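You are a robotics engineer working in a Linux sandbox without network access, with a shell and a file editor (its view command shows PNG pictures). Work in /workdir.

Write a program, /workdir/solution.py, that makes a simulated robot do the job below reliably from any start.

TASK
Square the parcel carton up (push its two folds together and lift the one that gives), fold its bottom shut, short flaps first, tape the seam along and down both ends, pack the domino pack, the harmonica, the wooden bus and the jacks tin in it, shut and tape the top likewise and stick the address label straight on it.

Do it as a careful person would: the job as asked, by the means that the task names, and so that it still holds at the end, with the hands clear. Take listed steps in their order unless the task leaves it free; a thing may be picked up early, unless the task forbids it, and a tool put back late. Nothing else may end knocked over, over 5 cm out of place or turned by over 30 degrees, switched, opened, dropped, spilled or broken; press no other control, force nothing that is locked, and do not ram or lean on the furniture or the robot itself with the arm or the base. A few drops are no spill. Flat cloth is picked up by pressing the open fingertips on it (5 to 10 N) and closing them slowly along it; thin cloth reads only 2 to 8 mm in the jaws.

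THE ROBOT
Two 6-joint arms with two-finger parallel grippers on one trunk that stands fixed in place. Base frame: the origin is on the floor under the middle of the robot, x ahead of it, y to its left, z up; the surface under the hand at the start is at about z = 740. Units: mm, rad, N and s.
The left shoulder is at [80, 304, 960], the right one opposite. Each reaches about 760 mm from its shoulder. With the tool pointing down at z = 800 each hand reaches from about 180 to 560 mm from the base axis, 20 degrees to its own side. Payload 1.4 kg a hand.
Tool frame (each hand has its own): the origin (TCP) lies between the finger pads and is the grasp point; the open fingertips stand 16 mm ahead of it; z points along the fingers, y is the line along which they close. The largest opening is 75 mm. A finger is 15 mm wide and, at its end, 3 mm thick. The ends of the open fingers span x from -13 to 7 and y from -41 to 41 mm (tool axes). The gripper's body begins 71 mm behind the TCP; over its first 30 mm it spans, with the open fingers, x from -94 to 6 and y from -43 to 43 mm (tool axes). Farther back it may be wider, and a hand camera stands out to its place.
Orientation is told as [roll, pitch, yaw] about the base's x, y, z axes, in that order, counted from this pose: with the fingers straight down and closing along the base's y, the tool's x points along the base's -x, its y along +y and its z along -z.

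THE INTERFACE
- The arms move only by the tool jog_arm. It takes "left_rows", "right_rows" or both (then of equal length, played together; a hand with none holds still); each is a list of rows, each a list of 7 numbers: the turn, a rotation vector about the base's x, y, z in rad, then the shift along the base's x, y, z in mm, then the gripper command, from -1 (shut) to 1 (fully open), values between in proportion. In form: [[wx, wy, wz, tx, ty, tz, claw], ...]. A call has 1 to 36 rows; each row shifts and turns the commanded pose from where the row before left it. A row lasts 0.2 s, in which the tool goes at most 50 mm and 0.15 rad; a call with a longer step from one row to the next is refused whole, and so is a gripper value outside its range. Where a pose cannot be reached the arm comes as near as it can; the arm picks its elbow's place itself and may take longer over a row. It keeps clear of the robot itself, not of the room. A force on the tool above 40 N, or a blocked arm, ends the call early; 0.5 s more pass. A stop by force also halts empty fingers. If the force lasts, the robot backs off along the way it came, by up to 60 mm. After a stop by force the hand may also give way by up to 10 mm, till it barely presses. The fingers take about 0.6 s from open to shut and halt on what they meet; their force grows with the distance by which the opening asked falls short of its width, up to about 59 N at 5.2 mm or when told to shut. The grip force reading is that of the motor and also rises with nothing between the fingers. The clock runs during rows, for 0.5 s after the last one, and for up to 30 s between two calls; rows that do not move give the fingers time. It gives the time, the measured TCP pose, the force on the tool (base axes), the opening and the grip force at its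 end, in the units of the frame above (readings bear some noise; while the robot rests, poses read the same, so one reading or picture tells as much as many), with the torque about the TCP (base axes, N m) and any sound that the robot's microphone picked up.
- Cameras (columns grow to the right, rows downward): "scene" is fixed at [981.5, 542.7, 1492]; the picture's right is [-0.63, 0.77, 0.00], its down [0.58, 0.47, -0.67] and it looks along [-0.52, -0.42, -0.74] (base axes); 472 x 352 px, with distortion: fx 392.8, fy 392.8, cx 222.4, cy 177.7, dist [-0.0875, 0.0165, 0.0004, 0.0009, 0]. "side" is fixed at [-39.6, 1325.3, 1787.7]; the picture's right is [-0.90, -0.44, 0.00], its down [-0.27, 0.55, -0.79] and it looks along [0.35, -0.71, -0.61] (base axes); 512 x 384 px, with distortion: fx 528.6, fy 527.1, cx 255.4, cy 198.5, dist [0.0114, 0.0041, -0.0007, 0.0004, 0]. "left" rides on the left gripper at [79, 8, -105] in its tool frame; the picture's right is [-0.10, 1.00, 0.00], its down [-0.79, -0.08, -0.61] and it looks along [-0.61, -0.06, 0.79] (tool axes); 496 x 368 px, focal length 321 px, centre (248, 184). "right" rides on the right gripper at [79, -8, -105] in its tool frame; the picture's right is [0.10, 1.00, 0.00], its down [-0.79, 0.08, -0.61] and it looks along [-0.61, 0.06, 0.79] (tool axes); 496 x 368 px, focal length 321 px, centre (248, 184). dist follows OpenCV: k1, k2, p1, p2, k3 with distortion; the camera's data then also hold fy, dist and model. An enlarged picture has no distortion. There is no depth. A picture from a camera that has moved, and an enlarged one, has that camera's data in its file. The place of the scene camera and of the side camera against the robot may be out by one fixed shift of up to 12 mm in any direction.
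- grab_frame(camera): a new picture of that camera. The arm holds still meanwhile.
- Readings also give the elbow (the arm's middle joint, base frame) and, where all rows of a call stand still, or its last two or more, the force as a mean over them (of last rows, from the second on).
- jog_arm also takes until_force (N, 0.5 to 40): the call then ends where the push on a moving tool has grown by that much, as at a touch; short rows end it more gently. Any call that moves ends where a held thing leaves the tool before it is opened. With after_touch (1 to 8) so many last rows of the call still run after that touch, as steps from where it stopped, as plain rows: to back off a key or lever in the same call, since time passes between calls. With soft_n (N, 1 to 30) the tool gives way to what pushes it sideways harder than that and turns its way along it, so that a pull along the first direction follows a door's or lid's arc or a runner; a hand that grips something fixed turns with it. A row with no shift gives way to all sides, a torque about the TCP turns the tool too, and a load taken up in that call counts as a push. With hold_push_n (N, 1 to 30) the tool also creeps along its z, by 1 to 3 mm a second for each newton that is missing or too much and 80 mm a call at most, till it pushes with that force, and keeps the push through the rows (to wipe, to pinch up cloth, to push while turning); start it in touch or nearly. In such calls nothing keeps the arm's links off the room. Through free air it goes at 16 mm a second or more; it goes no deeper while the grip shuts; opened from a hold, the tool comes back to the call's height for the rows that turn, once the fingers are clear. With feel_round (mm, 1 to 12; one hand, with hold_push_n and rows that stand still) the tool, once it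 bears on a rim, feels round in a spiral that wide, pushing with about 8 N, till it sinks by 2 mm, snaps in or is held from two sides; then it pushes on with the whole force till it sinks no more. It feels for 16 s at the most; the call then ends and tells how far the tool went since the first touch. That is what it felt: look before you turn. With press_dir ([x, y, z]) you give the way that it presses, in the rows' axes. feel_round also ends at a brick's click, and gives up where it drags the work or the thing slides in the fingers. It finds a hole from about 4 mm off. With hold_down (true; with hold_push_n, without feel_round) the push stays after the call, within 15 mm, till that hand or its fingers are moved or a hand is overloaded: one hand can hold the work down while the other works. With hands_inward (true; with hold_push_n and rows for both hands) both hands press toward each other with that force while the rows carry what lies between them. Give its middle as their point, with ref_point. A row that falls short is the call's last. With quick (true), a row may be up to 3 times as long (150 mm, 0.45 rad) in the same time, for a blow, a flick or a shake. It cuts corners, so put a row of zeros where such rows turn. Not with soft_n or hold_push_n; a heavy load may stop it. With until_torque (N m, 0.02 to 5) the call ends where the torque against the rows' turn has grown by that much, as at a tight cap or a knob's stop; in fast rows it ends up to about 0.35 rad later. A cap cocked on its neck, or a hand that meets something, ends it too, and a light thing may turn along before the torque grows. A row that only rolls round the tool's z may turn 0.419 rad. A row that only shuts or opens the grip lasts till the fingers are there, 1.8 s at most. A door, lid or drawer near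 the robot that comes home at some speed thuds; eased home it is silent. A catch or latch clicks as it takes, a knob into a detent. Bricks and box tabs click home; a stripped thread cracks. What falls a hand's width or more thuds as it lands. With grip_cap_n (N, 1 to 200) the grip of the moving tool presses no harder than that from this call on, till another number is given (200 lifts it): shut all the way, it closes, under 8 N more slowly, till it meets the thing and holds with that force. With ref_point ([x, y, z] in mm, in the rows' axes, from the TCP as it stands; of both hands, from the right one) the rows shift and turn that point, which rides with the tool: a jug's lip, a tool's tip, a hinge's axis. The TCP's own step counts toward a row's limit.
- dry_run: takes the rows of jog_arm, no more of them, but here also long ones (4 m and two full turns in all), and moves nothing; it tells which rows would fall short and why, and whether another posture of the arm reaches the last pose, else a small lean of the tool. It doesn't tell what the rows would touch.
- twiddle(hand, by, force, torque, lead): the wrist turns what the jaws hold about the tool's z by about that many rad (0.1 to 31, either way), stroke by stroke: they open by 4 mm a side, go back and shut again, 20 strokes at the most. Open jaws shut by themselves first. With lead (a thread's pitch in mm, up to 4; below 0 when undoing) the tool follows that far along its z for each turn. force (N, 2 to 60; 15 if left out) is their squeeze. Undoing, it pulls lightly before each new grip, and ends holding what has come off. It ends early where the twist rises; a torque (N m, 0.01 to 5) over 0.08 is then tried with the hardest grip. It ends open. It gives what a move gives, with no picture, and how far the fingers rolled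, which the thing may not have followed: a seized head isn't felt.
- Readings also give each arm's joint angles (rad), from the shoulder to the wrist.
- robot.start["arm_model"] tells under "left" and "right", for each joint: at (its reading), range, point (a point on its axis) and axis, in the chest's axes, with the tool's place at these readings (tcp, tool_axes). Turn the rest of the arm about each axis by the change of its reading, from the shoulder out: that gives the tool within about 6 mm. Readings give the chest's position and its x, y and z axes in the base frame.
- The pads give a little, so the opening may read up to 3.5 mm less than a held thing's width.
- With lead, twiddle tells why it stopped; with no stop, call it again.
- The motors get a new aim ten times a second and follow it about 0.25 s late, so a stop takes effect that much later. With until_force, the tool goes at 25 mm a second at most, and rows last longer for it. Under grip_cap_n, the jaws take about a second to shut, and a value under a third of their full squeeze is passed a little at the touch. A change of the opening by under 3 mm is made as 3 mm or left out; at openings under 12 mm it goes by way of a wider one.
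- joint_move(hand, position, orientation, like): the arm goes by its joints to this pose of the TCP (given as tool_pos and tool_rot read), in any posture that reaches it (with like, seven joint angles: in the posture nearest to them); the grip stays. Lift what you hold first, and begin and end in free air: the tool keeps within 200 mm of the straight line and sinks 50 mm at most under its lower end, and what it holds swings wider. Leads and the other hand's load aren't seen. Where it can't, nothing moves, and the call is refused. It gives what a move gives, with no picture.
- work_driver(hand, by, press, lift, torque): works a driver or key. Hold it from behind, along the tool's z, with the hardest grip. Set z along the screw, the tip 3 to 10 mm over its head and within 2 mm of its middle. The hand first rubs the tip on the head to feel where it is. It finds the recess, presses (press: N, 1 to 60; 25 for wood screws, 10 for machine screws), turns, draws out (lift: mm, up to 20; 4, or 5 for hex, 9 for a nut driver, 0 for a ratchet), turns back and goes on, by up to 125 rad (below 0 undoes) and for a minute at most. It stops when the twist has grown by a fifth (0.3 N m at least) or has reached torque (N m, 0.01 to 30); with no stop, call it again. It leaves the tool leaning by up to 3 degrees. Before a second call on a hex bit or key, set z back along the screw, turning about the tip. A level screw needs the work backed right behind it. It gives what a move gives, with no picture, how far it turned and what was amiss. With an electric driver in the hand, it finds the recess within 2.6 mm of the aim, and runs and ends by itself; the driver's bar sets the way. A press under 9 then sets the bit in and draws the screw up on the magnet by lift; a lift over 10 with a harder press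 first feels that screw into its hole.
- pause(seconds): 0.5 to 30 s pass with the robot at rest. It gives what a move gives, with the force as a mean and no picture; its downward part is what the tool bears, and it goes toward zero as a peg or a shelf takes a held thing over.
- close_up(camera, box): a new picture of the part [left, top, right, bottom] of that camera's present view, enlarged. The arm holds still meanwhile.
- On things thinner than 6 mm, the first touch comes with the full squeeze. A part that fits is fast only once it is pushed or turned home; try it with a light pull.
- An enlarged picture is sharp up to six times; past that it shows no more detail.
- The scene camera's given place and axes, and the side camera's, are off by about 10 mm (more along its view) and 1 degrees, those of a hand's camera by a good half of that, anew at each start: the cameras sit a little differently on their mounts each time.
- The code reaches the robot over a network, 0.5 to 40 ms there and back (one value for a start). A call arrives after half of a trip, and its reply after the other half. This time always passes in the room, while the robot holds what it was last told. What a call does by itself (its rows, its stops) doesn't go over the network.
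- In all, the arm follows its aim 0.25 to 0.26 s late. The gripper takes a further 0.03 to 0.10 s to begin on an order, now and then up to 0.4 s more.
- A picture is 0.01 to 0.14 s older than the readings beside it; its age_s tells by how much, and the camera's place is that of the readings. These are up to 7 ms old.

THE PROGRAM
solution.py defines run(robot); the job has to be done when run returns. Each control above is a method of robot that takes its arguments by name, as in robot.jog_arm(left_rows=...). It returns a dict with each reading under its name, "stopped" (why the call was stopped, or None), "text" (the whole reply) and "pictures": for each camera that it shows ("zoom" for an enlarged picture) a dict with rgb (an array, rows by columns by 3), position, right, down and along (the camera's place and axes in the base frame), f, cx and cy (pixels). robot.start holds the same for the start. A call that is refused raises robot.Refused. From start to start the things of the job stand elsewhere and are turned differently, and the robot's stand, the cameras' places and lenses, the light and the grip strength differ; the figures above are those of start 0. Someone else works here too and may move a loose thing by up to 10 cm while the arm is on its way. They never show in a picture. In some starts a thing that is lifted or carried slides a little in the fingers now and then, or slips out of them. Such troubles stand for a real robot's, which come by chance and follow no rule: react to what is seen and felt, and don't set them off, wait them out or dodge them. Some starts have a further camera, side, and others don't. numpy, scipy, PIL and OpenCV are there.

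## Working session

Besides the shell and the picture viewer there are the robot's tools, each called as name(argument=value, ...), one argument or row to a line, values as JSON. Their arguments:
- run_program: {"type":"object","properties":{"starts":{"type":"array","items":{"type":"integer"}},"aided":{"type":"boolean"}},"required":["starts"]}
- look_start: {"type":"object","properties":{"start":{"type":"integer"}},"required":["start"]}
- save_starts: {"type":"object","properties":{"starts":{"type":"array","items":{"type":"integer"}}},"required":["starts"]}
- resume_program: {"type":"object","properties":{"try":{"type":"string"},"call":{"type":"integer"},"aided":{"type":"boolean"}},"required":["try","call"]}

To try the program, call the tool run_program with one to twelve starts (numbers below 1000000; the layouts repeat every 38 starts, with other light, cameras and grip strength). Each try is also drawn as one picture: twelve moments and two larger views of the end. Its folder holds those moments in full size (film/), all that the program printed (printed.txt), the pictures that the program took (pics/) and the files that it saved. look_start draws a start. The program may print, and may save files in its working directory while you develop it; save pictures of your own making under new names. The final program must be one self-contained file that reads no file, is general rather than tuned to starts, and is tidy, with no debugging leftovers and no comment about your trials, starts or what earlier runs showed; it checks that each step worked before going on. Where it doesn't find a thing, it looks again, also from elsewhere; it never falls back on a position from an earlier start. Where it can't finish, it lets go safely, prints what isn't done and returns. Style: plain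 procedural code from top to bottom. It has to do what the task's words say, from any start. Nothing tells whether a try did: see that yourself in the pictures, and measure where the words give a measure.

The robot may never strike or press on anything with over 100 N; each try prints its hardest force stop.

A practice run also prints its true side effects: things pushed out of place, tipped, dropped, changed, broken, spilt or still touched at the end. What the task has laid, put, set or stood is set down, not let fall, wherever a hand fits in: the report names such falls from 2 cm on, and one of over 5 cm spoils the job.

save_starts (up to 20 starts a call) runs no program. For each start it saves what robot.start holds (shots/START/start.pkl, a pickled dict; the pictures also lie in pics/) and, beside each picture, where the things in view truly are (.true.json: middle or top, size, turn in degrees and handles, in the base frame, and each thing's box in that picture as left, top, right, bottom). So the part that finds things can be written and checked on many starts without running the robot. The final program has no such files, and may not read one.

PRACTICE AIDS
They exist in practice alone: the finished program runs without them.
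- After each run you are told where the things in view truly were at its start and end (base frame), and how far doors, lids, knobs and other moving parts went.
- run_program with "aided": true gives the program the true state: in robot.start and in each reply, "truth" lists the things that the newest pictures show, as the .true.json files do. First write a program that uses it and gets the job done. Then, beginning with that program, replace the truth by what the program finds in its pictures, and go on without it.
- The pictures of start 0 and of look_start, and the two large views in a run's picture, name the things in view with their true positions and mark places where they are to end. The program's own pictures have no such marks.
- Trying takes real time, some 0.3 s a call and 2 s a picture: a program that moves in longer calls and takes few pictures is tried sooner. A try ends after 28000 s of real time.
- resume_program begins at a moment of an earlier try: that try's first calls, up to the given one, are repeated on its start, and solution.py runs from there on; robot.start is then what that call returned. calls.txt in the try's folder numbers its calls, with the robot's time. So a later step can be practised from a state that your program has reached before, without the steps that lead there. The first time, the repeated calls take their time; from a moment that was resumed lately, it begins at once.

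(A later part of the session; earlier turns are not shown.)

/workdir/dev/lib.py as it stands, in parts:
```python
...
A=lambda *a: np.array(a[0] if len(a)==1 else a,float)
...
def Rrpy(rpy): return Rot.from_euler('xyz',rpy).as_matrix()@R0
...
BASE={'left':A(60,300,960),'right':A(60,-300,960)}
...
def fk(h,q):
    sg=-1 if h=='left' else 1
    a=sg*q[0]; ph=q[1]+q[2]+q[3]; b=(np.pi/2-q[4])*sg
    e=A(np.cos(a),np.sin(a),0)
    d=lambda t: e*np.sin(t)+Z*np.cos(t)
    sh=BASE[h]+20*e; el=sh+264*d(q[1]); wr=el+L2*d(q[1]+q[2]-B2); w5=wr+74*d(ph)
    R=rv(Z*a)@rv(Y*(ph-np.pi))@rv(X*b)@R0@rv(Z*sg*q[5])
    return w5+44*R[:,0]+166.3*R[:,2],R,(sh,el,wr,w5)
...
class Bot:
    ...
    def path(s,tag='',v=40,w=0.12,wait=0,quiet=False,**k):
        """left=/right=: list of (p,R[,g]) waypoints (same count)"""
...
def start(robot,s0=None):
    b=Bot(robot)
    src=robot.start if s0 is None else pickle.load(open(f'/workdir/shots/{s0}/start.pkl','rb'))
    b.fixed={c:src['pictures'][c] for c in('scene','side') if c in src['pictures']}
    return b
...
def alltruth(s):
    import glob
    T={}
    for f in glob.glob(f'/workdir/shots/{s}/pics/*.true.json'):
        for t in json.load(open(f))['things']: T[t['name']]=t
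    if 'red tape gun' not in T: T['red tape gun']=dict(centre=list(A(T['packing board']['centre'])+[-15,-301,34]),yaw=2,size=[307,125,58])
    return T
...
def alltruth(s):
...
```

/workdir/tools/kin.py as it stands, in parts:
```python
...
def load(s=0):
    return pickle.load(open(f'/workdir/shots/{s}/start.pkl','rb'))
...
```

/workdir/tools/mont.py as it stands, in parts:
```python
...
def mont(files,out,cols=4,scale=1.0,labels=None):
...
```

```bash
cd /workdir && cat dev/vis.py dev/study_lib.py dev/study_glob.py dev/study_joint.py dev/mock.py; cat solution.py; cat tools/z.py tools/film.py tools/mont.py tools/plot.py
```

```text
from lib import *
from scipy.optimize import least_squares
SG=A([[i,j,k] for i in(-1,1) for j in(-1,1) for k in(-1,1)])
def cam_of(k): return dict(p=A(k['position']),C=np.c_[k['right'],k['down'],k['along']],f=k['f'],c=A(k['cx'],k['cy']))
def moved(cam,x): return dict(cam,p=cam['p']+x[:3],C=rv(x[3:6])@cam['C'])
def proj(cam,P):
    d=(A(P)-cam['p'])@cam['C'];z=np.maximum(d[...,2:],1);return cam['c']-.5+cam['f']*d[...,:2]/z,d[...,2]
def rays(cam,uv): 
    uv=A(uv);return np.concatenate([(uv-cam['c']+.5)/cam['f'],np.ones(uv.shape[:-1]+(1,))],-1)@cam['C'].T
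def hits(p,D,boxes):
    """distance (in lengths of D) to each box along the rays, inf for a miss"""
    c,R,h=(A([b[i] for b in boxes]) for i in range(3))
    o=np.einsum('bi,bij->bj',p-c,R);d=np.einsum('ni,bij->nbj',D,R);d=np.where(np.abs(d)<1e-9,1e-9,d)
    t1,t2=(-h-o)/d,(h-o)/d;a,b=np.minimum(t1,t2).max(2),np.maximum(t1,t2).min(2)
    return np.where((a<b)&(a>0),a,np.inf)
def edge_points(boxes,step):
    I,L,T=[],[],[]
    for i,(c,R,h) in enumerate(boxes):
        for k in range(3):
            n=int(2*h[k]/step)
            if n<1: continue
            for s in((1,1),(1,-1),(-1,1),(-1,-1)):
                l=np.zeros((n,3));l[:,k]=((np.arange(n)+.5)/n*2-1)*h[k];l[:,(k+1)%3]=s[0]*h[(k+1)%3];l[:,(k+2)%3]=s[1]*h[(k+2)%3]
                I+=[i]*n;L.append(l);T+=[k]*n
    return np.array(I),np.vstack(L),np.array(T)
def world(boxes,I,L):
    c,R=A([b[0] for b in boxes]),A([b[1] for b in boxes]);return c[I]+np.einsum('nij,nj->ni',R[I],L)
def outline(cam,boxes,kinds,shape,step=8):
    """visible border points between boxes of different kinds: box index, local place, outward normal, kind behind"""
    I,L,T=edge_points(boxes,step);P=world(boxes,I,L);uv,z=proj(cam,P)
    ok=(z>30)&(uv>4).all(1)&(uv<A(shape[1],shape[0])-5).all(1);I,L,T,P,uv,z=(a[ok] for a in(I,L,T,P,uv,z))
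    t=proj(cam,P+A([b[1] for b in boxes])[I,:,T])[0]-uv;n=np.c_[t[:,1],-t[:,0]]/np.linalg.norm(t,axis=1)[:,None]
    K=np.array(list(kinds)+['']);see=[]
    for s in(-1,1):
        H=hits(cam['p'],rays(cam,uv+s*.3*n),boxes);j=np.where(np.isinf(H.min(1)),-1,H.argmin(1));see.append(j)
    a=(see[0]==I)&(K[see[1]]!=K[I]);b=(see[1]==I)&(K[see[0]]!=K[I]);ok=a|b
    return I[ok],L[ok],np.where(a[:,None],n,-n)[ok],K[np.where(a,see[1],see[0])][ok]
def sample(im,uv): return cv2.remap(im,uv[...,0].astype('f4'),uv[...,1].astype('f4'),cv2.INTER_LINEAR,borderMode=cv2.BORDER_REPLICATE)
def find_steps(sig,uv,n,reach,ok=None):
    """offset along n of the best drop from positive to negative signal"""
    s=np.arange(-reach-4,reach+4.1,.5);t=np.c_[-n[:,1],n[:,0]]
    G=uv[:,None]+s[None,:,None]*n[:,None]
    prof=sum(sample(sig,G+k*t[:,None]) for k in(-1.5,0,1.5))/3
    cs=np.cumsum(prof,1);m=np.arange(8,len(s)-8)
    ins=(cs[:,m-1]-cs[:,m-7])/6;out=(cs[:,m+6]-cs[:,m])/6
    sc=np.minimum(ins,-out);near=prof[:,m-2]-prof[:,m+2]
    good=sc>0
    if ok is not None: good&=sample(ok,G[:,m])>.5
    w=np.where(good,near*(1-.3*np.abs(s[m])/reach),0);j=w.argmax(1);r=np.arange(len(j));jj=np.clip(j,1,len(m)-2)
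    a,b,c=near[r,jj-1],near[r,jj],near[r,jj+1];den=a-2*b+c
    return s[m][j]+np.clip(np.where(den<0,.25*(a-c)/np.minimum(den,-1e-9),0),-.5,.5),w[r,j],sc[r,j]
def flat_boxes(c,yaw):
    Q=rv(Z*yaw);B=[]
    for y,z,tilt,L,d in((75,751,0,220,45.5),(-110,753.3,-2,150,41),(-75,760,2*.9,220,45.5),(110,757.3,-2,150,41)):
        R=Q@rv(X*np.radians(tilt if L==150 else 0));p=A(c[0],c[1],0)+Q@A(0,y,z)
        B.append((p,R,A(d,L/2,1.75)))
        for s in(-1,1): B.append((p+Q@X*s*(d+38),R,A(38,L/2-3,1.75)))
    return B
def draw(rgb,pts,sc=2):
    im=cv2.resize(rgb[:,:,::-1],None,fx=sc,fy=sc,interpolation=cv2.INTER_CUBIC)
    for uv,col in pts:
        for u in uv: cv2.circle(im,tuple(int(round(v)) for v in(u+.5)*sc-.5),1,col,-1)
    return im
def solve(f,x,sd,scale,iters=4,x0=None):
    """robust Gauss-Newton with a Gaussian prior round x0"""
    x=A(x);sd=A(sd);x0=np.zeros(len(x)) if x0 is None else x0
    for _ in range(iters):
        r=f(x);J=np.stack([(f(x+e*1e-3*sd)-r)*1e3 for e in np.eye(len(x))],1)
        y=np.zeros(len(x))
        for _ in range(6):
            w=1/(1+((r+J@y)/scale)**2)/9;H=J.T@(J*w[:,None])+np.eye(len(x))
            y=-np.linalg.solve(H,J.T@(w*r)+(x-x0)/sd)
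        x=x+y*sd
        if np.abs(y).max()<.02: break
    return x,f(x),np.linalg.inv(H)*np.outer(sd,sd)
from vis import *
from study_joint import grav
import sys
def prep(k):
    rgb=k['rgb'].astype('f4');sig=(rgb[...,0]-rgb[...,1])/(rgb[...,0]+rgb[...,1]+20)
    ok=(cv2.erode(cv2.blur(rgb.max(2),(3,3)),np.ones((3,3)))>35).astype('f4');ok[300:]=0
    return sig,ok
TERMS=dict(off=[.05]*6,mount=[5]*3+[.01]*3,grav=[.002,.002,.002,.03,.03,.3],gain=[.02]*6,base=[5]*3+[.01]*3,sign=[.005]*6,move=[.005]*6)
def model(h,v,x):
    q=v['q']+x.get('off',0)+x.get('grav',0)*v['t']+x.get('gain',0)*(v['q']-A(.4,.5,1.4,1,1.57,0))+x.get('sign',0)*np.tanh(v['t']/.02)+x.get('move',0)*v['mv']
    p0,R0_,_=fk(h,v['q']);p,R,_=fk(h,q)
    if 'base' in x: Q=rv(x['base'][3:]);p=BASE[h]+Q@(p-BASE[h])+x['base'][:3];R=Q@R
    m=x.get('mount',np.zeros(6));t=R0_.T@(v['cam']['p']-p0);C=R0_.T@v['cam']['C']
    return dict(v['cam'],p=p+R@(t+m[:3]),C=R@rv(m[3:])@C),p,R
def assoc(v,cam,reach,boxes,kinds):
    I,L,n,beh=outline(cam,boxes,kinds,(368,496));K=np.array(kinds)[I];u=((K=='carton')&(beh=='board'))|((K=='board')&(beh==''))
    I,L,n,K=I[u],L[u],n[u],K[u];n=np.where((K=='board')[:,None],-n,n)
    P=world(boxes,I,L);uv=proj(cam,P)[0];d,w,sc=find_steps(v['sig'],uv,n,reach,v['ok']);g=(w>.04)&(sc>.02)
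    v['obs']=(P[g],(uv+d[:,None]*n)[g],n[g])
from study_lib import *
sys.path.insert(0,'/workdir/tools');from plot import grid
def fit(h,V,terms,x,fs):
    sd=np.concatenate([TERMS[t] for t in terms]);un=lambda y:{t:y[6*i:6*i+6] for i,t in enumerate(terms)}
    def f(y):
        xx=un(y);R=[]
        for v in V:
            P=v['obs'][0].copy();r=0
            if 'scene' in xx:
                s=xx['scene'];d=P-v['B'];cart=np.abs(d[:,0])<140;cart&=np.abs(d[:,1])<300
                P[:,0]+=np.where(cart,s[0]*(d[:,0]>115)+s[1]*(d[:,0]<-115),s[2]*(d[:,0]>175)+s[3]*(d[:,0]<-175));P[:,2]+=cart*s[4];P[:,1]+=cart*s[5]*np.sign(d[:,1])
            R.append(((proj(model(h,v,xx)[0],P)[0]-v['obs'][1])*v['obs'][2]).sum(1))
        return np.concatenate(R)
    y,r,cov=solve(f,np.concatenate([x.get(t,np.zeros(6)) for t in terms]),sd,fs)
    return un(y),r
TERMS['scene']=[5]*6;TERMS['off']=[.01,.01,.01,.04,.04,.05];TERMS['mount']=[4]*3+[.007]*3
PL=[]
for s in(30,4):
    W=pickle.load(open(f'/workdir/runs/081_start{s}/views.pkl','rb'));T=alltruth(s);B=T['packing board']['centre']
    boxes=flat_boxes(B,0)+[(A(B[0],B[1],744.5),np.eye(3),A(180,460,4.5))];kinds=['carton']*12+['board']
    for H in('left','right'):
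        V=[];prev=None
        for h,k,q,pose,cmd,_ in W:
            if h!=H: continue
            q=ik(h,*pose)[0];sig,ok=prep(k);V.append(dict(B=A(B),q=q,cam=cam_of(k),sig=sig,ok=ok,t=grav(h,q),mv=np.sign(q-prev) if prev is not None else 0*q));prev=q
        x={}
        for reach in(40,20,10):
            for v in V: assoc(v,model(H,v,x)[0],reach,boxes,kinds)
            x,r=fit(H,V,['off','mount'],x,reach/6)
        for v in V: assoc(v,model(H,v,x)[0],8,boxes,kinds)
        for extra in([],['base'],['scene'],['scene','base'],['scene','move'],['scene','base','grav','move']):
            y,r=fit(H,V,['off','mount']+extra,x,1)
            te=A([model(H,v,y)[1]-fk(H,v['q'])[0] for v in V])
            print(s,H[0],'e %.2f %.2f'%(np.median(np.abs(r)),np.percentile(np.abs(r),80)),'tcp',te.mean(0),te.std(0),*[t+str(np.round(np.r_[y[t][:3],np.degrees(y[t][3:])] if t in('mount','base') else y[t] if t=='scene' else np.degrees(y[t]),1 if t in('mount','scene','off','base') else 2).tolist()).replace(', ',' ') for t in(y if len(extra) in(0,4) else extra)])
from vis import *
import sys;sys.path.insert(0,'/workdir/tools');from plot import grid
def grav(h,q):
    def U(q):
        p,R,(sh,el,wr,w5)=fk(h,q)
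        return 9.81e-3*(.7*(p+R@A(-40,0,-95))[2]+.4*w5[2]+.4*wr[2]+.6*(el+wr)[2]/2+.6*el[2]+.6*(sh+el)[2]/2)
    return A([-(U(q+1e-4*e)-U(q))/1e-4 for e in np.eye(6)])
if __name__=='__main__':
  PL=[[f'J{i%6+1}',[],[],[]] for i in range(24)]
  for si,s in enumerate((30,4)):
    D=pickle.load(open(f'poses{s}.pkl','rb'))
    for hi,H in enumerate(('left','right')):
        prev=None
        for h,q,pose,cmd,cam,x,cov,n,e in D:
            if h!=H: continue
            J=jac(h,q);J[:3]*=1000;r=cam['p']-pose[0]
            J[:3]+=np.cross(J[3:].T,r).T
            W=np.linalg.inv(cov+np.diag([4,4,4,1e-4,1e-4,1e-4]));P=np.diag(1/A(.015,.015,.015,.08,.08,.08)**2)
            dq=np.linalg.solve(J.T@W@J+P,J.T@W@x);t=grav(h,q);mv=np.sign(q-prev) if prev is not None else q*0;prev=q
            if np.abs(x[:3]).max()>40: continue
            for j in range(6): a=PL[(2*si+hi)*6+j];a[1].append(t[j] if j else q[0]);a[2].append(np.degrees(dq[j]));a[3].append(mv[j]>0)
  grid(PL,6)
"""offline reach check: runs solution.py on an ideal robot that begins at the resumed state; carton pose stays"""
import sys,re,os,importlib.util;sys.path.insert(0,'/workdir/dev')
import lib,st1,pickle,numpy as np
from lib import *
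src=open('/workdir/solution.py').read();run,call=re.search(r"resume\(robot,'(\w+)',(\d+)",src).groups();call=int(call)
L=pickle.load(open(f'/workdir/runs/{run}/log.pkl','rb'));off=int(open(f'/workdir/runs/{run}/off.txt').read()) if os.path.exists(f'/workdir/runs/{run}/off.txt') else 0
L=L[:call-off+1];S0=dict([e for e in L if 'left_tool_pos' in e][-1]);T={}
for e in L[-4:]: T.update({t['name']:t for t in e.get('truth') or []})
T['red tape gun']=dict(alltruth(int(run.split('start')[1]))['red tape gun'],name='red tape gun',tilt=0,handles=0)
S0.update(truth=list(T.values()),text='',stopped=None)
class M:
    start=S0
    def __getattr__(s,n):
        def f(**k):
            r=dict(S0);P={}
            for h in BASE:
                p,R=A(S0[h+'_tool_pos']),Rrpy(S0[h+'_tool_rot']);P[h]=[(p,R)]
                for row in k.get(h+'_rows',[]): p=p+row[3:6];R=rv(row[:3])@R;P[h].append((p,R))
                if n=='joint_move' and k['hand']==h: p,R=A(k['position']),Rrpy(k['orientation'])
                S0[h+'_tool_pos']=p;S0[h+'_tool_rot']=rpy_of(R)
                m=min(ik(h,*w)[1] for w in P[h])
                if m<.04 and len(P[h])>1: print('  MARGIN',h,round(m,2),P[h][-1][0],file=sys.stderr)
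            if n=='jog_arm':
                N=max(len(P[h]) for h in P);g=min(arms_gap(*P['left'][min(i,len(P['left'])-1)],*P['right'][min(i,len(P['right'])-1)]) for i in range(N))
                if g<45: print('  GAP',g,P['left'][-1][0],P['right'][-1][0],file=sys.stderr)
            r=dict(S0);im=dict(rgb=np.zeros((9,9,3),'u1'));r['pictures']={c:im for c in('scene','side','left','right','zoom')};return r
        return f
st1.gun_true=lambda b,*a:st1.gun_pred(b)
os.chdir('/tmp');G={};exec(src,G);sys.stdout=open('/tmp/mock.txt','w');G['run'](M());print('mock ok',file=sys.stderr)
import sys;sys.path.insert(0,'/workdir/dev')
from st1 import *
def lab(b,tag,pic=None):
    b.truth={}
    for c in('scene','left'): b.pic(c)
    t=b.truth.get('address label');print(b.n,tag,t and (t['centre'],t['yaw'],t['tilt'],t['foot_top_z']),heard(b.s),b.s['left_grip_width'])
    if pic: b.zoom('scene',A(385,-60,850),85,pic)
def run(robot):
    b=resume(robot,'078_start30',409,30);resync(b)
    park(b,'right')
    L=A(523,340,824)
    R=rv(Y*.33)@rv(X*.22)@rv(Z*-.8)@Rrpy([0,-np.pi/2,0])@rv(Z*-np.pi/2)
    t=L+[-35,14,1];d=unit(R[:,2]*[1,1,0])
    jgo(b,'left',*at_tip(t-d*50+Z*70,R),-.2,quiet=True);b.go('left',*at_tip(t-d*35,R),quiet=True);resync(b)
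    b.go('left',*at_tip(t,R),v=10,wait=1,quiet=True)
    b.grip('left',-1,wait=5,quiet=True)
    b.path(left=[at_tip(t+x,R) for x in(A(-8,0,12),A(-28,0,40),A(-50,0,90))],v=8,quiet=True);lab(b,'peeled')
    c=A(399.5,-93,843.8);az=np.radians(12);Q=rv(Z*az);R=Q@R
    L=c+Q@A(8,30,0);t=L+Q@A(-35,14,0);back=lambda z:Q@A(85-np.sqrt(85**2-z*z),0,z)
    jgo(b,'left',*at_tip(t+back(50)+Z*35,R),quiet=True);resync(b);b.go('left',*at_tip(t+back(50)+Z*10,R),wait=1,quiet=True);lab(b,'over','z0')
    b.path(left=[at_tip(t+back(z),R) for z in(50,40,30)],v=4,wait=1,quiet=True);lab(b,'30','z1')
    b.path(left=[at_tip(t+back(z),R) for z in(20,12)],v=4,wait=1);lab(b,'12','z2')
    RR=toolR(.7,.6);P=L+Q@A(32,-15,0)
    jgo(b,'right',*at_tip(P+Z*60,RR),-1,quiet=True);resync(b,['right']);b.go('right',*at_tip(P,RR),v=10,quiet=True)
    b.go('right',*push_pose('right',*at_tip(P,RR),[0,0,-5]),v=5,wait=2);lab(b,'pressed','z3')
    b.grip('left',-.7,wait=3,quiet=True);lab(b,'open')
    d=unit(R[:,2]*[1,1,0]);b.by('left',-d*20,v=4);lab(b,'out20','z4');b.by('left',-d*25+Z*15,v=5);lab(b,'out45','z5')
    dump(b)
import sys,glob,cv2;sys.path.insert(0,'/workdir/tools')
from mont import mont
R=sorted(glob.glob('/workdir/runs/*'),key=lambda s:int(s.split('/')[-1].split('_')[0]))[-1]
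fs=sorted(glob.glob(R+'/'+sys.argv[1]+'.png'));g=float(sys.argv[4]) if len(sys.argv)>4 else 1
mont([(255*(cv2.imread(f)/255.)**g).astype('u1') for f in fs],'/workdir/v/a.png',int(sys.argv[2]),float(sys.argv[3]),[f.split('/')[-1] for f in fs])
import sys,glob,cv2;sys.path.insert(0,'/workdir/tools')
from mont import mont
R=sorted(glob.glob('/workdir/runs/*'),key=lambda s:int(s.split('/')[-1].split('_')[0]))[-1]
if len(sys.argv)>4: R=glob.glob('/workdir/runs/'+sys.argv[4]+'_*')[0]
fs=sorted(glob.glob(R+'/film/*.png'))
if len(sys.argv)>1 and sys.argv[1]!='all': fs=[fs[int(i)] for i in sys.argv[1].split(',')]
cols=int(sys.argv[2]) if len(sys.argv)>2 else 3
ims=[cv2.imread(f) for f in fs];sc=float(sys.argv[3]) if len(sys.argv)>3 else 1000/cols/ims[0].shape[1]
mont(ims,'/workdir/v/a.png',cols,sc,[f.split('/')[-1] for f in fs])
import sys,cv2,numpy as np
def mont(files,out,cols=4,scale=1.0,labels=None):
    ims=[]
    for i,f in enumerate(files):
        im=cv2.imread(f) if isinstance(f,str) else f.copy()
        if im is None: im=np.zeros((100,100,3),np.uint8)
        if scale!=1: im=cv2.resize(im,None,fx=scale,fy=scale,interpolation=cv2.INTER_AREA if scale<1 else cv2.INTER_CUBIC)
        lab=labels[i] if labels else (f[-28:] if isinstance(f,str) else '')
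        cv2.putText(im,lab,(3,12),0,0.4,(0,0,0),3);cv2.putText(im,lab,(3,12),0,0.4,(0,255,255),1)
        ims.append(im)
    h=max(i.shape[0] for i in ims);w=max(i.shape[1] for i in ims)
    rows=(len(ims)+cols-1)//cols
    M=np.zeros((rows*h,cols*w,3),np.uint8)
    for k,im in enumerate(ims):
        M[k//cols*h:k//cols*h+im.shape[0],k%cols*w:k%cols*w+im.shape[1]]=im
    cv2.imwrite(out,M)
if __name__=='__main__':
    mont(sys.argv[4:],sys.argv[1],int(sys.argv[2]),float(sys.argv[3]))
import numpy as np,cv2
def grid(P,cols,out='/workdir/v/a.png',w=165,h=130):
    """P: list of (title,x,y[,colour index])"""
    rows=(len(P)+cols-1)//cols;M=np.full((rows*h,cols*w,3),255,'u1');C=[(200,0,0),(0,0,220),(0,140,0),(0,0,0)]
    for i,p in enumerate(P):
        x,y=np.array(p[1],float),np.array(p[2],float);c=p[3] if len(p)>3 else [0]*len(x);ox,oy=i%cols*w,i//cols*h
        cv2.rectangle(M,(ox,oy),(ox+w,oy+h),(150,)*3)
        if not len(x): continue
        x0,x1,y0,y1=x.min(),x.max()+1e-9,y.min(),y.max()+1e-9
        fx=lambda v:int(ox+6+(v-x0)/(x1-x0)*(w-12));fy=lambda v:int(oy+h-14-(v-y0)/(y1-y0)*(h-30))
        if x0<0<x1: cv2.line(M,(fx(0),oy),(fx(0),oy+h),(210,)*3)
        if y0<0<y1: cv2.line(M,(ox,fy(0)),(ox+w,fy(0)),(210,)*3)
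        for a,b,k in zip(x,y,c): cv2.circle(M,(fx(a),fy(b)),2,C[int(k)%4],-1)
        cv2.putText(M,f'{p[0]} y {y0:.1f}..{y1:.1f}',(ox+2,oy+10),0,.35,(0,0,0));cv2.putText(M,f'x {x0:.2f}..{x1:.2f}',(ox+2,oy+h-3),0,.35,(0,0,0))
    cv2.imwrite(out,M)
```

```bash
cd /workdir && python tools/mont.py v/a.png 2 1 start0/pics/000_scene.png start0/pics/000_side.png start0/pics/000_left.png start0/pics/000_right.png; python - <<'E'
import sys;sys.path.insert(0,'dev')
from lib import *
for s in range(38):
    T=alltruth(s);B=A(T['packing board']['centre'])
    st=pickle.load(open(f'shots/{s}/start.pkl','rb'))
    o=f"{s:2d} B{B[:2].round().astype(int).tolist()} "
    for n in('domino pack','harmonica','wooden bus','jacks tin'):
        if n in T: t=T[n];o+=f"{n[0]}({t['centre'][0]:.0f},{t['centre'][1]:.0f},{t['yaw']:.0f}) "
    others=[n for n in T if n not in('domino pack','harmonica','wooden bus','jacks tin','packing board','red tape gun','label feeder','address label') and 'carton' not in n]
    print(o,[n for n in others if 'leaflet' not in n] , 'L',A(st['left_tool_pos']).round().astype(int).tolist(),'R',A(st['right_tool_pos']).round().astype(int).tolist())
E
```

```text
 0 B[518, 73] d(355,418,24) h(328,251,107) w(631,-331,180) j(474,353,-79)  [] L [347, 368, 966] R [271, -36, 966]
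 1 B[412, 78] d(276,484,-69) h(267,301,162) w(389,-360,-149) j(372,358,-80)  ['teal painting shirt'] L [295, 432, 1018] R [313, -352, 962]
 2 B[420, -70] d(262,297,-21) h(245,158,-58) w(367,-495,146) j(364,254,39)  [] L [352, 180, 966] R [324, -84, 966]
 3 B[506, -6] d(392,302,100) h(346,144,88) w(552,-423,152) j(472,321,72)  ['teal painting shirt'] L [224, 501, 966] R [320, -97, 966]
 4 B[455, 30] d(312,396,-157) h(306,283,11) w(540,-407,-173) j(515,456,-170)  [] L [318, 332, 1024] R [273, -10, 966]
 5 B[488, 37] d(385,457,-143) h(343,212,91) w(558,-385,-26) j(478,343,20)  ['teal painting shirt'] L [200, 518, 964] R [272, -30, 995]
 6 B[511, 28] d(319,341,-89) h(435,293,67) w(640,-388,170) j(488,468,-95)  [] L [320, 229, 966] R [272, -36, 966]
 7 B[507, 94] d(393,511,-15) h(372,359,104) w(542,-334,3) j(494,369,-81)  [] L [316, 337, 966] R [272, -19, 966]
 8 B[458, -68] d(360,336,-15) h(304,18,97) w(570,-515,-41) j(476,356,163)  ['teal painting shirt'] L [244, 486, 966] R [314, -116, 966]
 9 B[499, -84] d(440,317,-3) h(316,110,-104) w(420,-513,-133) j(462,240,-103)  ['teal painting shirt'] L [249, 478, 994] R [263, -74, 1013]
10 B[467, 84] d(303,492,61) h(391,325,157) w(463,-359,-174) j(430,410,-53)  [] L [326, 325, 966] R [274, 16, 966]
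11 B[455, -81] d(316,325,-35) h(343,178,-120) w(423,-512,-56) j(431,232,55)  [] L [299, 146, 1025] R [321, -98, 966]
12 B[419, 79] d(306,440,-8) h(291,337,-143) w(488,-358,-6) j(413,374,-158)  [] L [236, 318, 965] R [273, 14, 966]
13 B[505, 30] d(317,369,93) h(385,315,-93) w(629,-393,-156) j(452,352,172)  ['teal painting shirt'] L [203, 520, 966] R [271, -33, 966]
14 B[351, 45] d(242,479,-151) h(219,308,-77) w(288,-402,35) j(335,373,-4)  [] L [273, 286, 965] R [272, 26, 966]
15 B[508, 79] d(438,461,108) h(349,332,-121) w(449,-356,40) j(468,368,-104)  [] L [311, 396, 965] R [274, 25, 966]
16 B[505, -70] d(440,330,-2) h(417,204,-135) w(538,-520,-134) j(555,373,-171)  [] L [302, 141, 1017] R [278, -432, 964]
17 B[509, -33] d(384,383,12) h(362,218,135) j(484,284,-125)  [] L [312, 243, 1015] R [268, -51, 966]
18 B[405, -70] d(254,326,-155) h(285,215,-93) w(344,-523,-108) j(380,366,164)  [] L [362, 280, 966] R [324, -83, 966]
19 B[456, -111] d(306,295,168) h(289,109,-99) w(576,-547,64) j(412,168,-79)  [] L [307, 131, 966] R [319, -98, 966]
20 B[410, 39] d(340,464,30) h(271,296,12) w(429,-410,-60) j(379,353,7)  [] L [282, 342, 965] R [272, -15, 966]
21 B[410, 84] d(281,494,-103) h(288,368,-93) w(400,-342,-19) j(385,380,155)  [] L [290, 392, 966] R [274, 18, 966]
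22 B[460, -10] d(376,414,-35) h(307,260,-98) w(394,-460,-79) j(419,270,-80)  [] L [337, 278, 966] R [268, -60, 1006]
23 B[455, -120] d(390,280,-2) h(277,7,70) w(451,-561,123) j(501,306,-54)  [] L [309, 126, 966] R [317, -109, 966]
24 B[455, -70] d(298,303,-80) h(337,169,116) w(582,-494,-82) j(494,372,34)  ['teal painting shirt'] L [237, 488, 995] R [263, -68, 966]
25 B[452, -13] d(368,393,63) h(310,254,152) w(538,-451,-47) j(439,243,-168)  ['teal painting shirt'] L [217, 506, 966] R [271, -33, 966]
26 B[456, -20] d(311,345,1) h(316,226,12) w(557,-460,-61) j(416,260,-80)  [] L [328, 222, 965] R [323, -91, 966]
27 B[496, -107] d(340,324,-143) h(399,144,1) w(622,-538,-141) j(485,231,20)  ['teal painting shirt'] L [254, 470, 965] R [302, -143, 966]
28 B[505, -20] d(365,387,179) h(434,256,135) w(454,-448,56) j(532,405,100)  [] L [303, 253, 966] R [267, -64, 966]
29 B[401, -73] d(280,343,138) h(276,143,8) w(451,-513,-1) j(397,240,-90)  [] L [303, 142, 1004] R [278, -436, 1017]
30 B[455, 30] d(321,433,-67) h(335,315,-93) w(419,-409,57) j(406,328,-79)  [] L [276, 285, 1000] R [271, -29, 966]
31 B[405, 80] d(302,474,74) h(239,315,60) w(387,-363,-111) j(433,495,92)  [] L [281, 397, 965] R [272, 13, 966]
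32 B[463, 96] d(311,515,113) h(306,311,2) w(444,-344,51) j(432,479,75)  [] L [258, 375, 966] R [273, -2, 966]
33 B[541, 23] d(406,405,-179) h(397,311,91) w(484,-413,-119) j(501,321,19)  [] L [304, 287, 965] R [270, -39, 966]
34 B[516, -71] d(377,316,-138) h(385,179,-77) w(547,-499,2) j(474,209,-80)  [] L [292, 162, 993] R [310, -125, 966]
35 B[403, -80] d(301,336,87) h(379,138,-174) w(547,-515,158) j(361,234,-179)  ['teal painting shirt'] L [245, 479, 965] R [308, -132, 966]
36 B[418, -73] d(262,305,51) h(231,165,89) w(508,-491,152) j(407,235,-29)  [] L [300, 146, 1026] R [266, -63, 966]
37 B[406, -9] d(266,431,-9) h(256,222,4) w(472,-446,100) j(413,425,-98)  ['teal painting shirt'] L [332, 284, 966] R [302, -390, 963]
```

View /workdir/v/a.png

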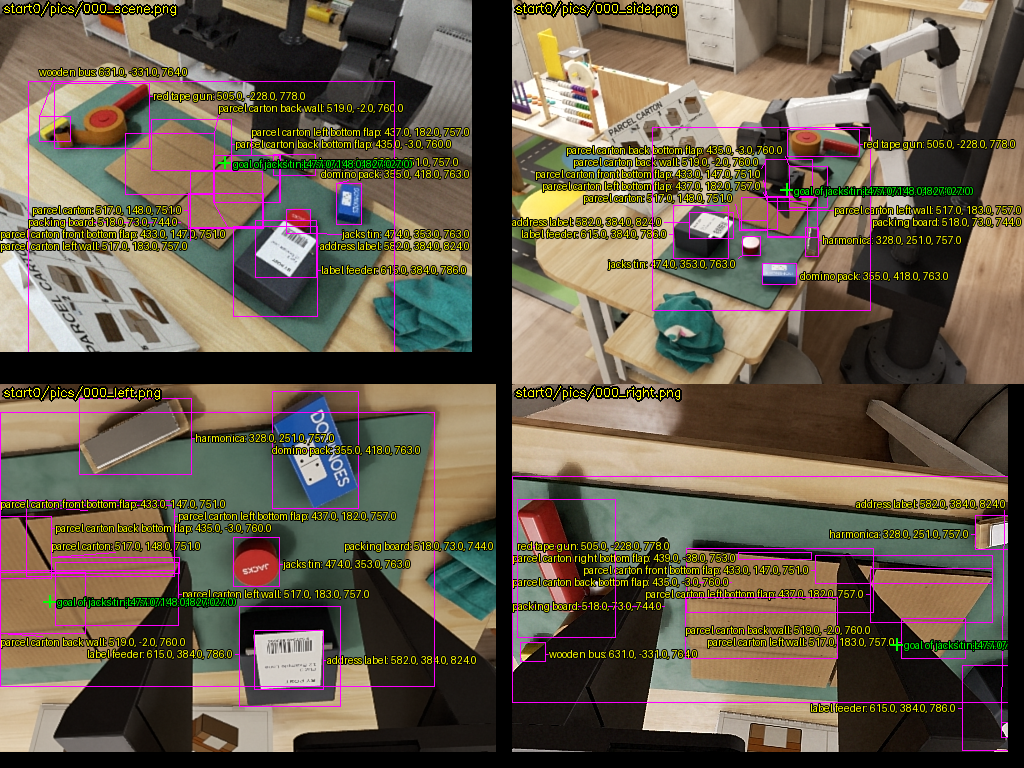

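```bash
cd /workdir && python - <<'E'
import sys;sys.path.insert(0,'dev')
from lib import *
import collections
C=collections.Counter();mx=0;ch=[];ht=[]
for s in range(40):
    st=pickle.load(open(f'shots/{s}/start.pkl','rb'));T=alltruth(s)
    for h in BASE:
        k=st['pictures'][h];p,R=A(st[h+'_tool_pos']),Rrpy(st[h+'_tool_rot'])
        C[(k['rgb'].shape,'dist' in k)]+=1
        q=A(st[h+'_joint angles'])[[0,1,3,4,5,6]];mx=max(mx,np.linalg.norm(fk(h,q)[0]-p))
        ht.append(np.r_[k['f'],k['cx'],k['cy'],R.T@(A(k['position'])-p)*[1,1 if h=='left' else -1,1]])
    ch.append(st['chest position'])
    f=lambda n:T.get('parcel carton'+n,{})
    try: print(s,(A(f(' back bottom flap')['pivot'])-A(f('')['centre'])).round().tolist(),f('')['yaw'],[ (n[0],T[n]['centre'][2],T[n]['tilt']) for n in('domino pack','harmonica','wooden bus','jacks tin') if n in T and T[n]['tilt']>1]) if abs(f('')['yaw']+90)>3 or any(T[n]['tilt']>1 for n in('domino pack','harmonica','wooden bus','jacks tin') if n in T) else 0
    except Exception as e: print(s,'?',e)
print(C,mx,A(ch).min(0),A(ch).max(0));print(A(ht).min(0),A(ht).max(0));print(list(k.keys()),list(st.keys()))
print(sorted({n for s in range(38) for n in alltruth(s)}))
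T=alltruth(0)
for n in('red tape gun','label feeder','address label','wooden bus','harmonica'): print(T[n])
E
ls runs/083_start30 runs/083_start30/pics | head -40; tail -5 runs/083_start30/calls.txt | cut -c1-200; ls runs/081_start4; ls -la --time-style=full-iso runs/081_start4 | head -20
```

```text
0 [-44.0, -150.0, 9.0] -89.0 [('h', 757.0, 17)]
6 [-43.0, -151.0, 9.0] -89.0 [('d', 761.0, 19)]
7 [-73.0, -139.0, 9.0] -100.0 []
9 [-48.0, -149.0, 9.0] -91.0 [('h', 758.0, 22)]
13 [-46.0, -150.0, 9.0] -90.0 [('d', 761.0, 18)]
15 [20.0, -155.0, 9.0] -66.0 []
18 [-46.0, -150.0, 9.0] -90.0 [('w', 761.0, 11)]
22 [-46.0, -150.0, 9.0] -90.0 [('w', 761.0, 11)]
24 [-10.0, -156.0, 9.0] -77.0 []
35 [-5.0, -157.0, 9.0] -75.0 []
36 [-49.0, -149.0, 9.0] -91.0 [('h', 755.0, 25)]
37 ? 'pivot'
38 [-44.0, -150.0, 9.0] -89.0 [('h', 757.0, 17)]
Counter({((368, 496, 3), False): 80}) 0.766469561936929 [ -0.2  -0.3 959.8] [  0.2   0.1 960.3]
[ 321.4  248.   184.    77.6    6.1 -105.8] [ 321.4  248.   184.    80.7    9.3 -104. ]
['position', 'right', 'down', 'along', 'f', 'cx', 'cy', 'age_s', 'rgb'] ['stopped', 'text', 'time_s', 'left_tool_pos', 'left_tool_rot', 'left_force', 'left_ft_torque', 'left_grip_width', 'left_gripper_force', 'left_joint angles', 'left_elbow', 'right_tool_pos', 'right_tool_rot', 'right_force', 'right_ft_torque', 'right_grip_width', 'right_gripper_force', 'right_joint angles', 'right_elbow', 'chest position', 'chest axes', 'pictures', 'arm_model']
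['address label', 'domino pack', 'harmonica', 'jacks tin', 'label feeder', 'packing board', 'parcel carton', 'parcel carton back bottom flap', 'parcel carton back top flap', 'parcel carton back wall', 'parcel carton front bottom flap', 'parcel carton front top flap', 'parcel carton inside', 'parcel carton left bottom flap', 'parcel carton left top flap', 'parcel carton left wall', 'parcel carton right bottom flap', 'parcel carton right wall', 'red tape gun', 'teal painting shirt', 'wooden bus']
{'name': 'red tape gun', 'centre': [505.0, -228.0, 778.0], 'size': [307.0, 125.0, 58.0], 'yaw': 3.0, 'tilt': 0, 'foot_top_z': [749.0, 807.0], 'handles': [[413.0, -250.0, 778.0]]}
{'name': 'label feeder', 'centre': [615.0, 384.0, 786.0], 'size': [120.0, 118.0, 75.0], 'yaw': -89.0, 'tilt': 0, 'foot_top_z': [749.0, 824.0], 'box': [239, 222, 340, 322]}
{'name': 'address label', 'centre': [582.0, 384.0, 824.0], 'size': [76.0, 100.0, 0.0], 'yaw': -89.0, 'tilt': 0, 'foot_top_z': [823.0, 825.0], 'box': [254, 246, 323, 305]}
{'name': 'wooden bus', 'centre': [631.0, -331.0, 764.0], 'size': [80.0, 36.0, 30.0], 'yaw': 180.0, 'tilt': 0, 'foot_top_z': [749.0, 779.0]}
{'name': 'harmonica', 'centre': [328.0, 251.0, 757.0], 'size': [102.0, 28.0, 20.0], 'yaw': 107.0, 'tilt': 17, 'foot_top_z': [739.0, 775.0], 'box': [79, 14, 191, 90]}
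runs/083_start30:
calls.txt
film
film.png
log.pkl
off.txt
pics
printed.txt
solution.py
z0.pkl
z0.png
z1.pkl
z1.png
z2.pkl
z2.png
z3.pkl
z3.png
z4.pkl
z4.png
z5.pkl
z5.png

runs/083_start30/pics:
476_scene.json
476_scene.png
483_scene.json
483_scene.png
484_left.json
484_left.png
487_scene.json
487_scene.png
488_left.json
488_left.png
489_zoom.json
489_zoom.png
491_scene.json
491_scene.png
492_left.json
492_left.png
493_zoom.json
443 579.9 s close_up
444 581.6 s jog_arm
445 581.6 s grab_frame
446 581.6 s grab_frame
447 581.6 s close_up
calls.txt
film
film.png
pics
printed.txt
solution.py
views.pkl
total 29592
drwxr-xr-x  4 agent agent     4096 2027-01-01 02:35:57.390194381 +0000 .
drwxr-xr-x 85 agent agent     4096 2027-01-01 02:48:00.358224874 +0000 ..
-rw-r--r--  1 agent agent     2130 1970-01-01 00:00:00.000000000 +0000 calls.txt
drwxr-xr-x  2 agent agent     4096 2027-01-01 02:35:57.350194379 +0000 film
-rw-r--r--  1 agent agent  1606313 1970-01-01 00:00:00.000000000 +0000 film.png
drwxr-xr-x  2 agent agent     4096 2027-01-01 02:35:44.231695386 +0000 pics
-rw-r--r--  1 agent agent        0 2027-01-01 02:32:20.232028554 +0000 printed.txt
-rw-r--r--  1 agent agent     1219 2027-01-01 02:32:19.905854521 +0000 solution.py
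-rw-r--r--  1 agent agent 28667304 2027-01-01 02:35:47.642193969 +0000 views.pkl
```

```bash
cd /workdir && ls -la --time-style=full-iso runs/081_start30 runs/081_start4 | grep -E 'views|solution'; tail -2 runs/081_start4/calls.txt; for r in 069 074 077 078; do ls -la --time-style=full-iso runs/${r}_start30 | grep -E 'log.pkl|solution' | awk '{printf "%s ", $7}'; cat runs/${r}_start30/off.txt; echo -n ' '; tail -1 runs/${r}_start30/calls.txt; done; python - <<'E'
import pickle,cv2,sys
sys.path.insert(0,'tools');from mont import mont
W=pickle.load(open('runs/081_start4/views.pkl','rb'))
mont([W[i][1]['rgb'][:,:,::-1].copy() for i in(0,3,6,9,12,15,18,21,24,27,30,33)],'v/a.png',4,.5,['']*12)
E
```

```text
-rw-r--r--  1 agent agent     1219 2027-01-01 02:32:19.551714207 +0000 solution.py
-rw-r--r--  1 agent agent 28668488 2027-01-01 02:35:52.698194183 +0000 views.pkl
-rw-r--r--  1 agent agent     1219 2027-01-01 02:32:19.905854521 +0000 solution.py
-rw-r--r--  1 agent agent 28667304 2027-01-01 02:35:47.642193969 +0000 views.pkl
106 194.5 s grab_frame
107 198.2 s jog_arm
01:41:03.513420235 01:39:59.232660408 161 191 226.4 s close_up
01:56:39.807599064 01:55:51.022195210 191 220 249.4 s grab_frame
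02:17:07.468231005 02:09:54.531819805 323 408 546.8 s close_up
02:24:36.755166030 02:19:12.284209610 367 411 546.4 s close_up
```

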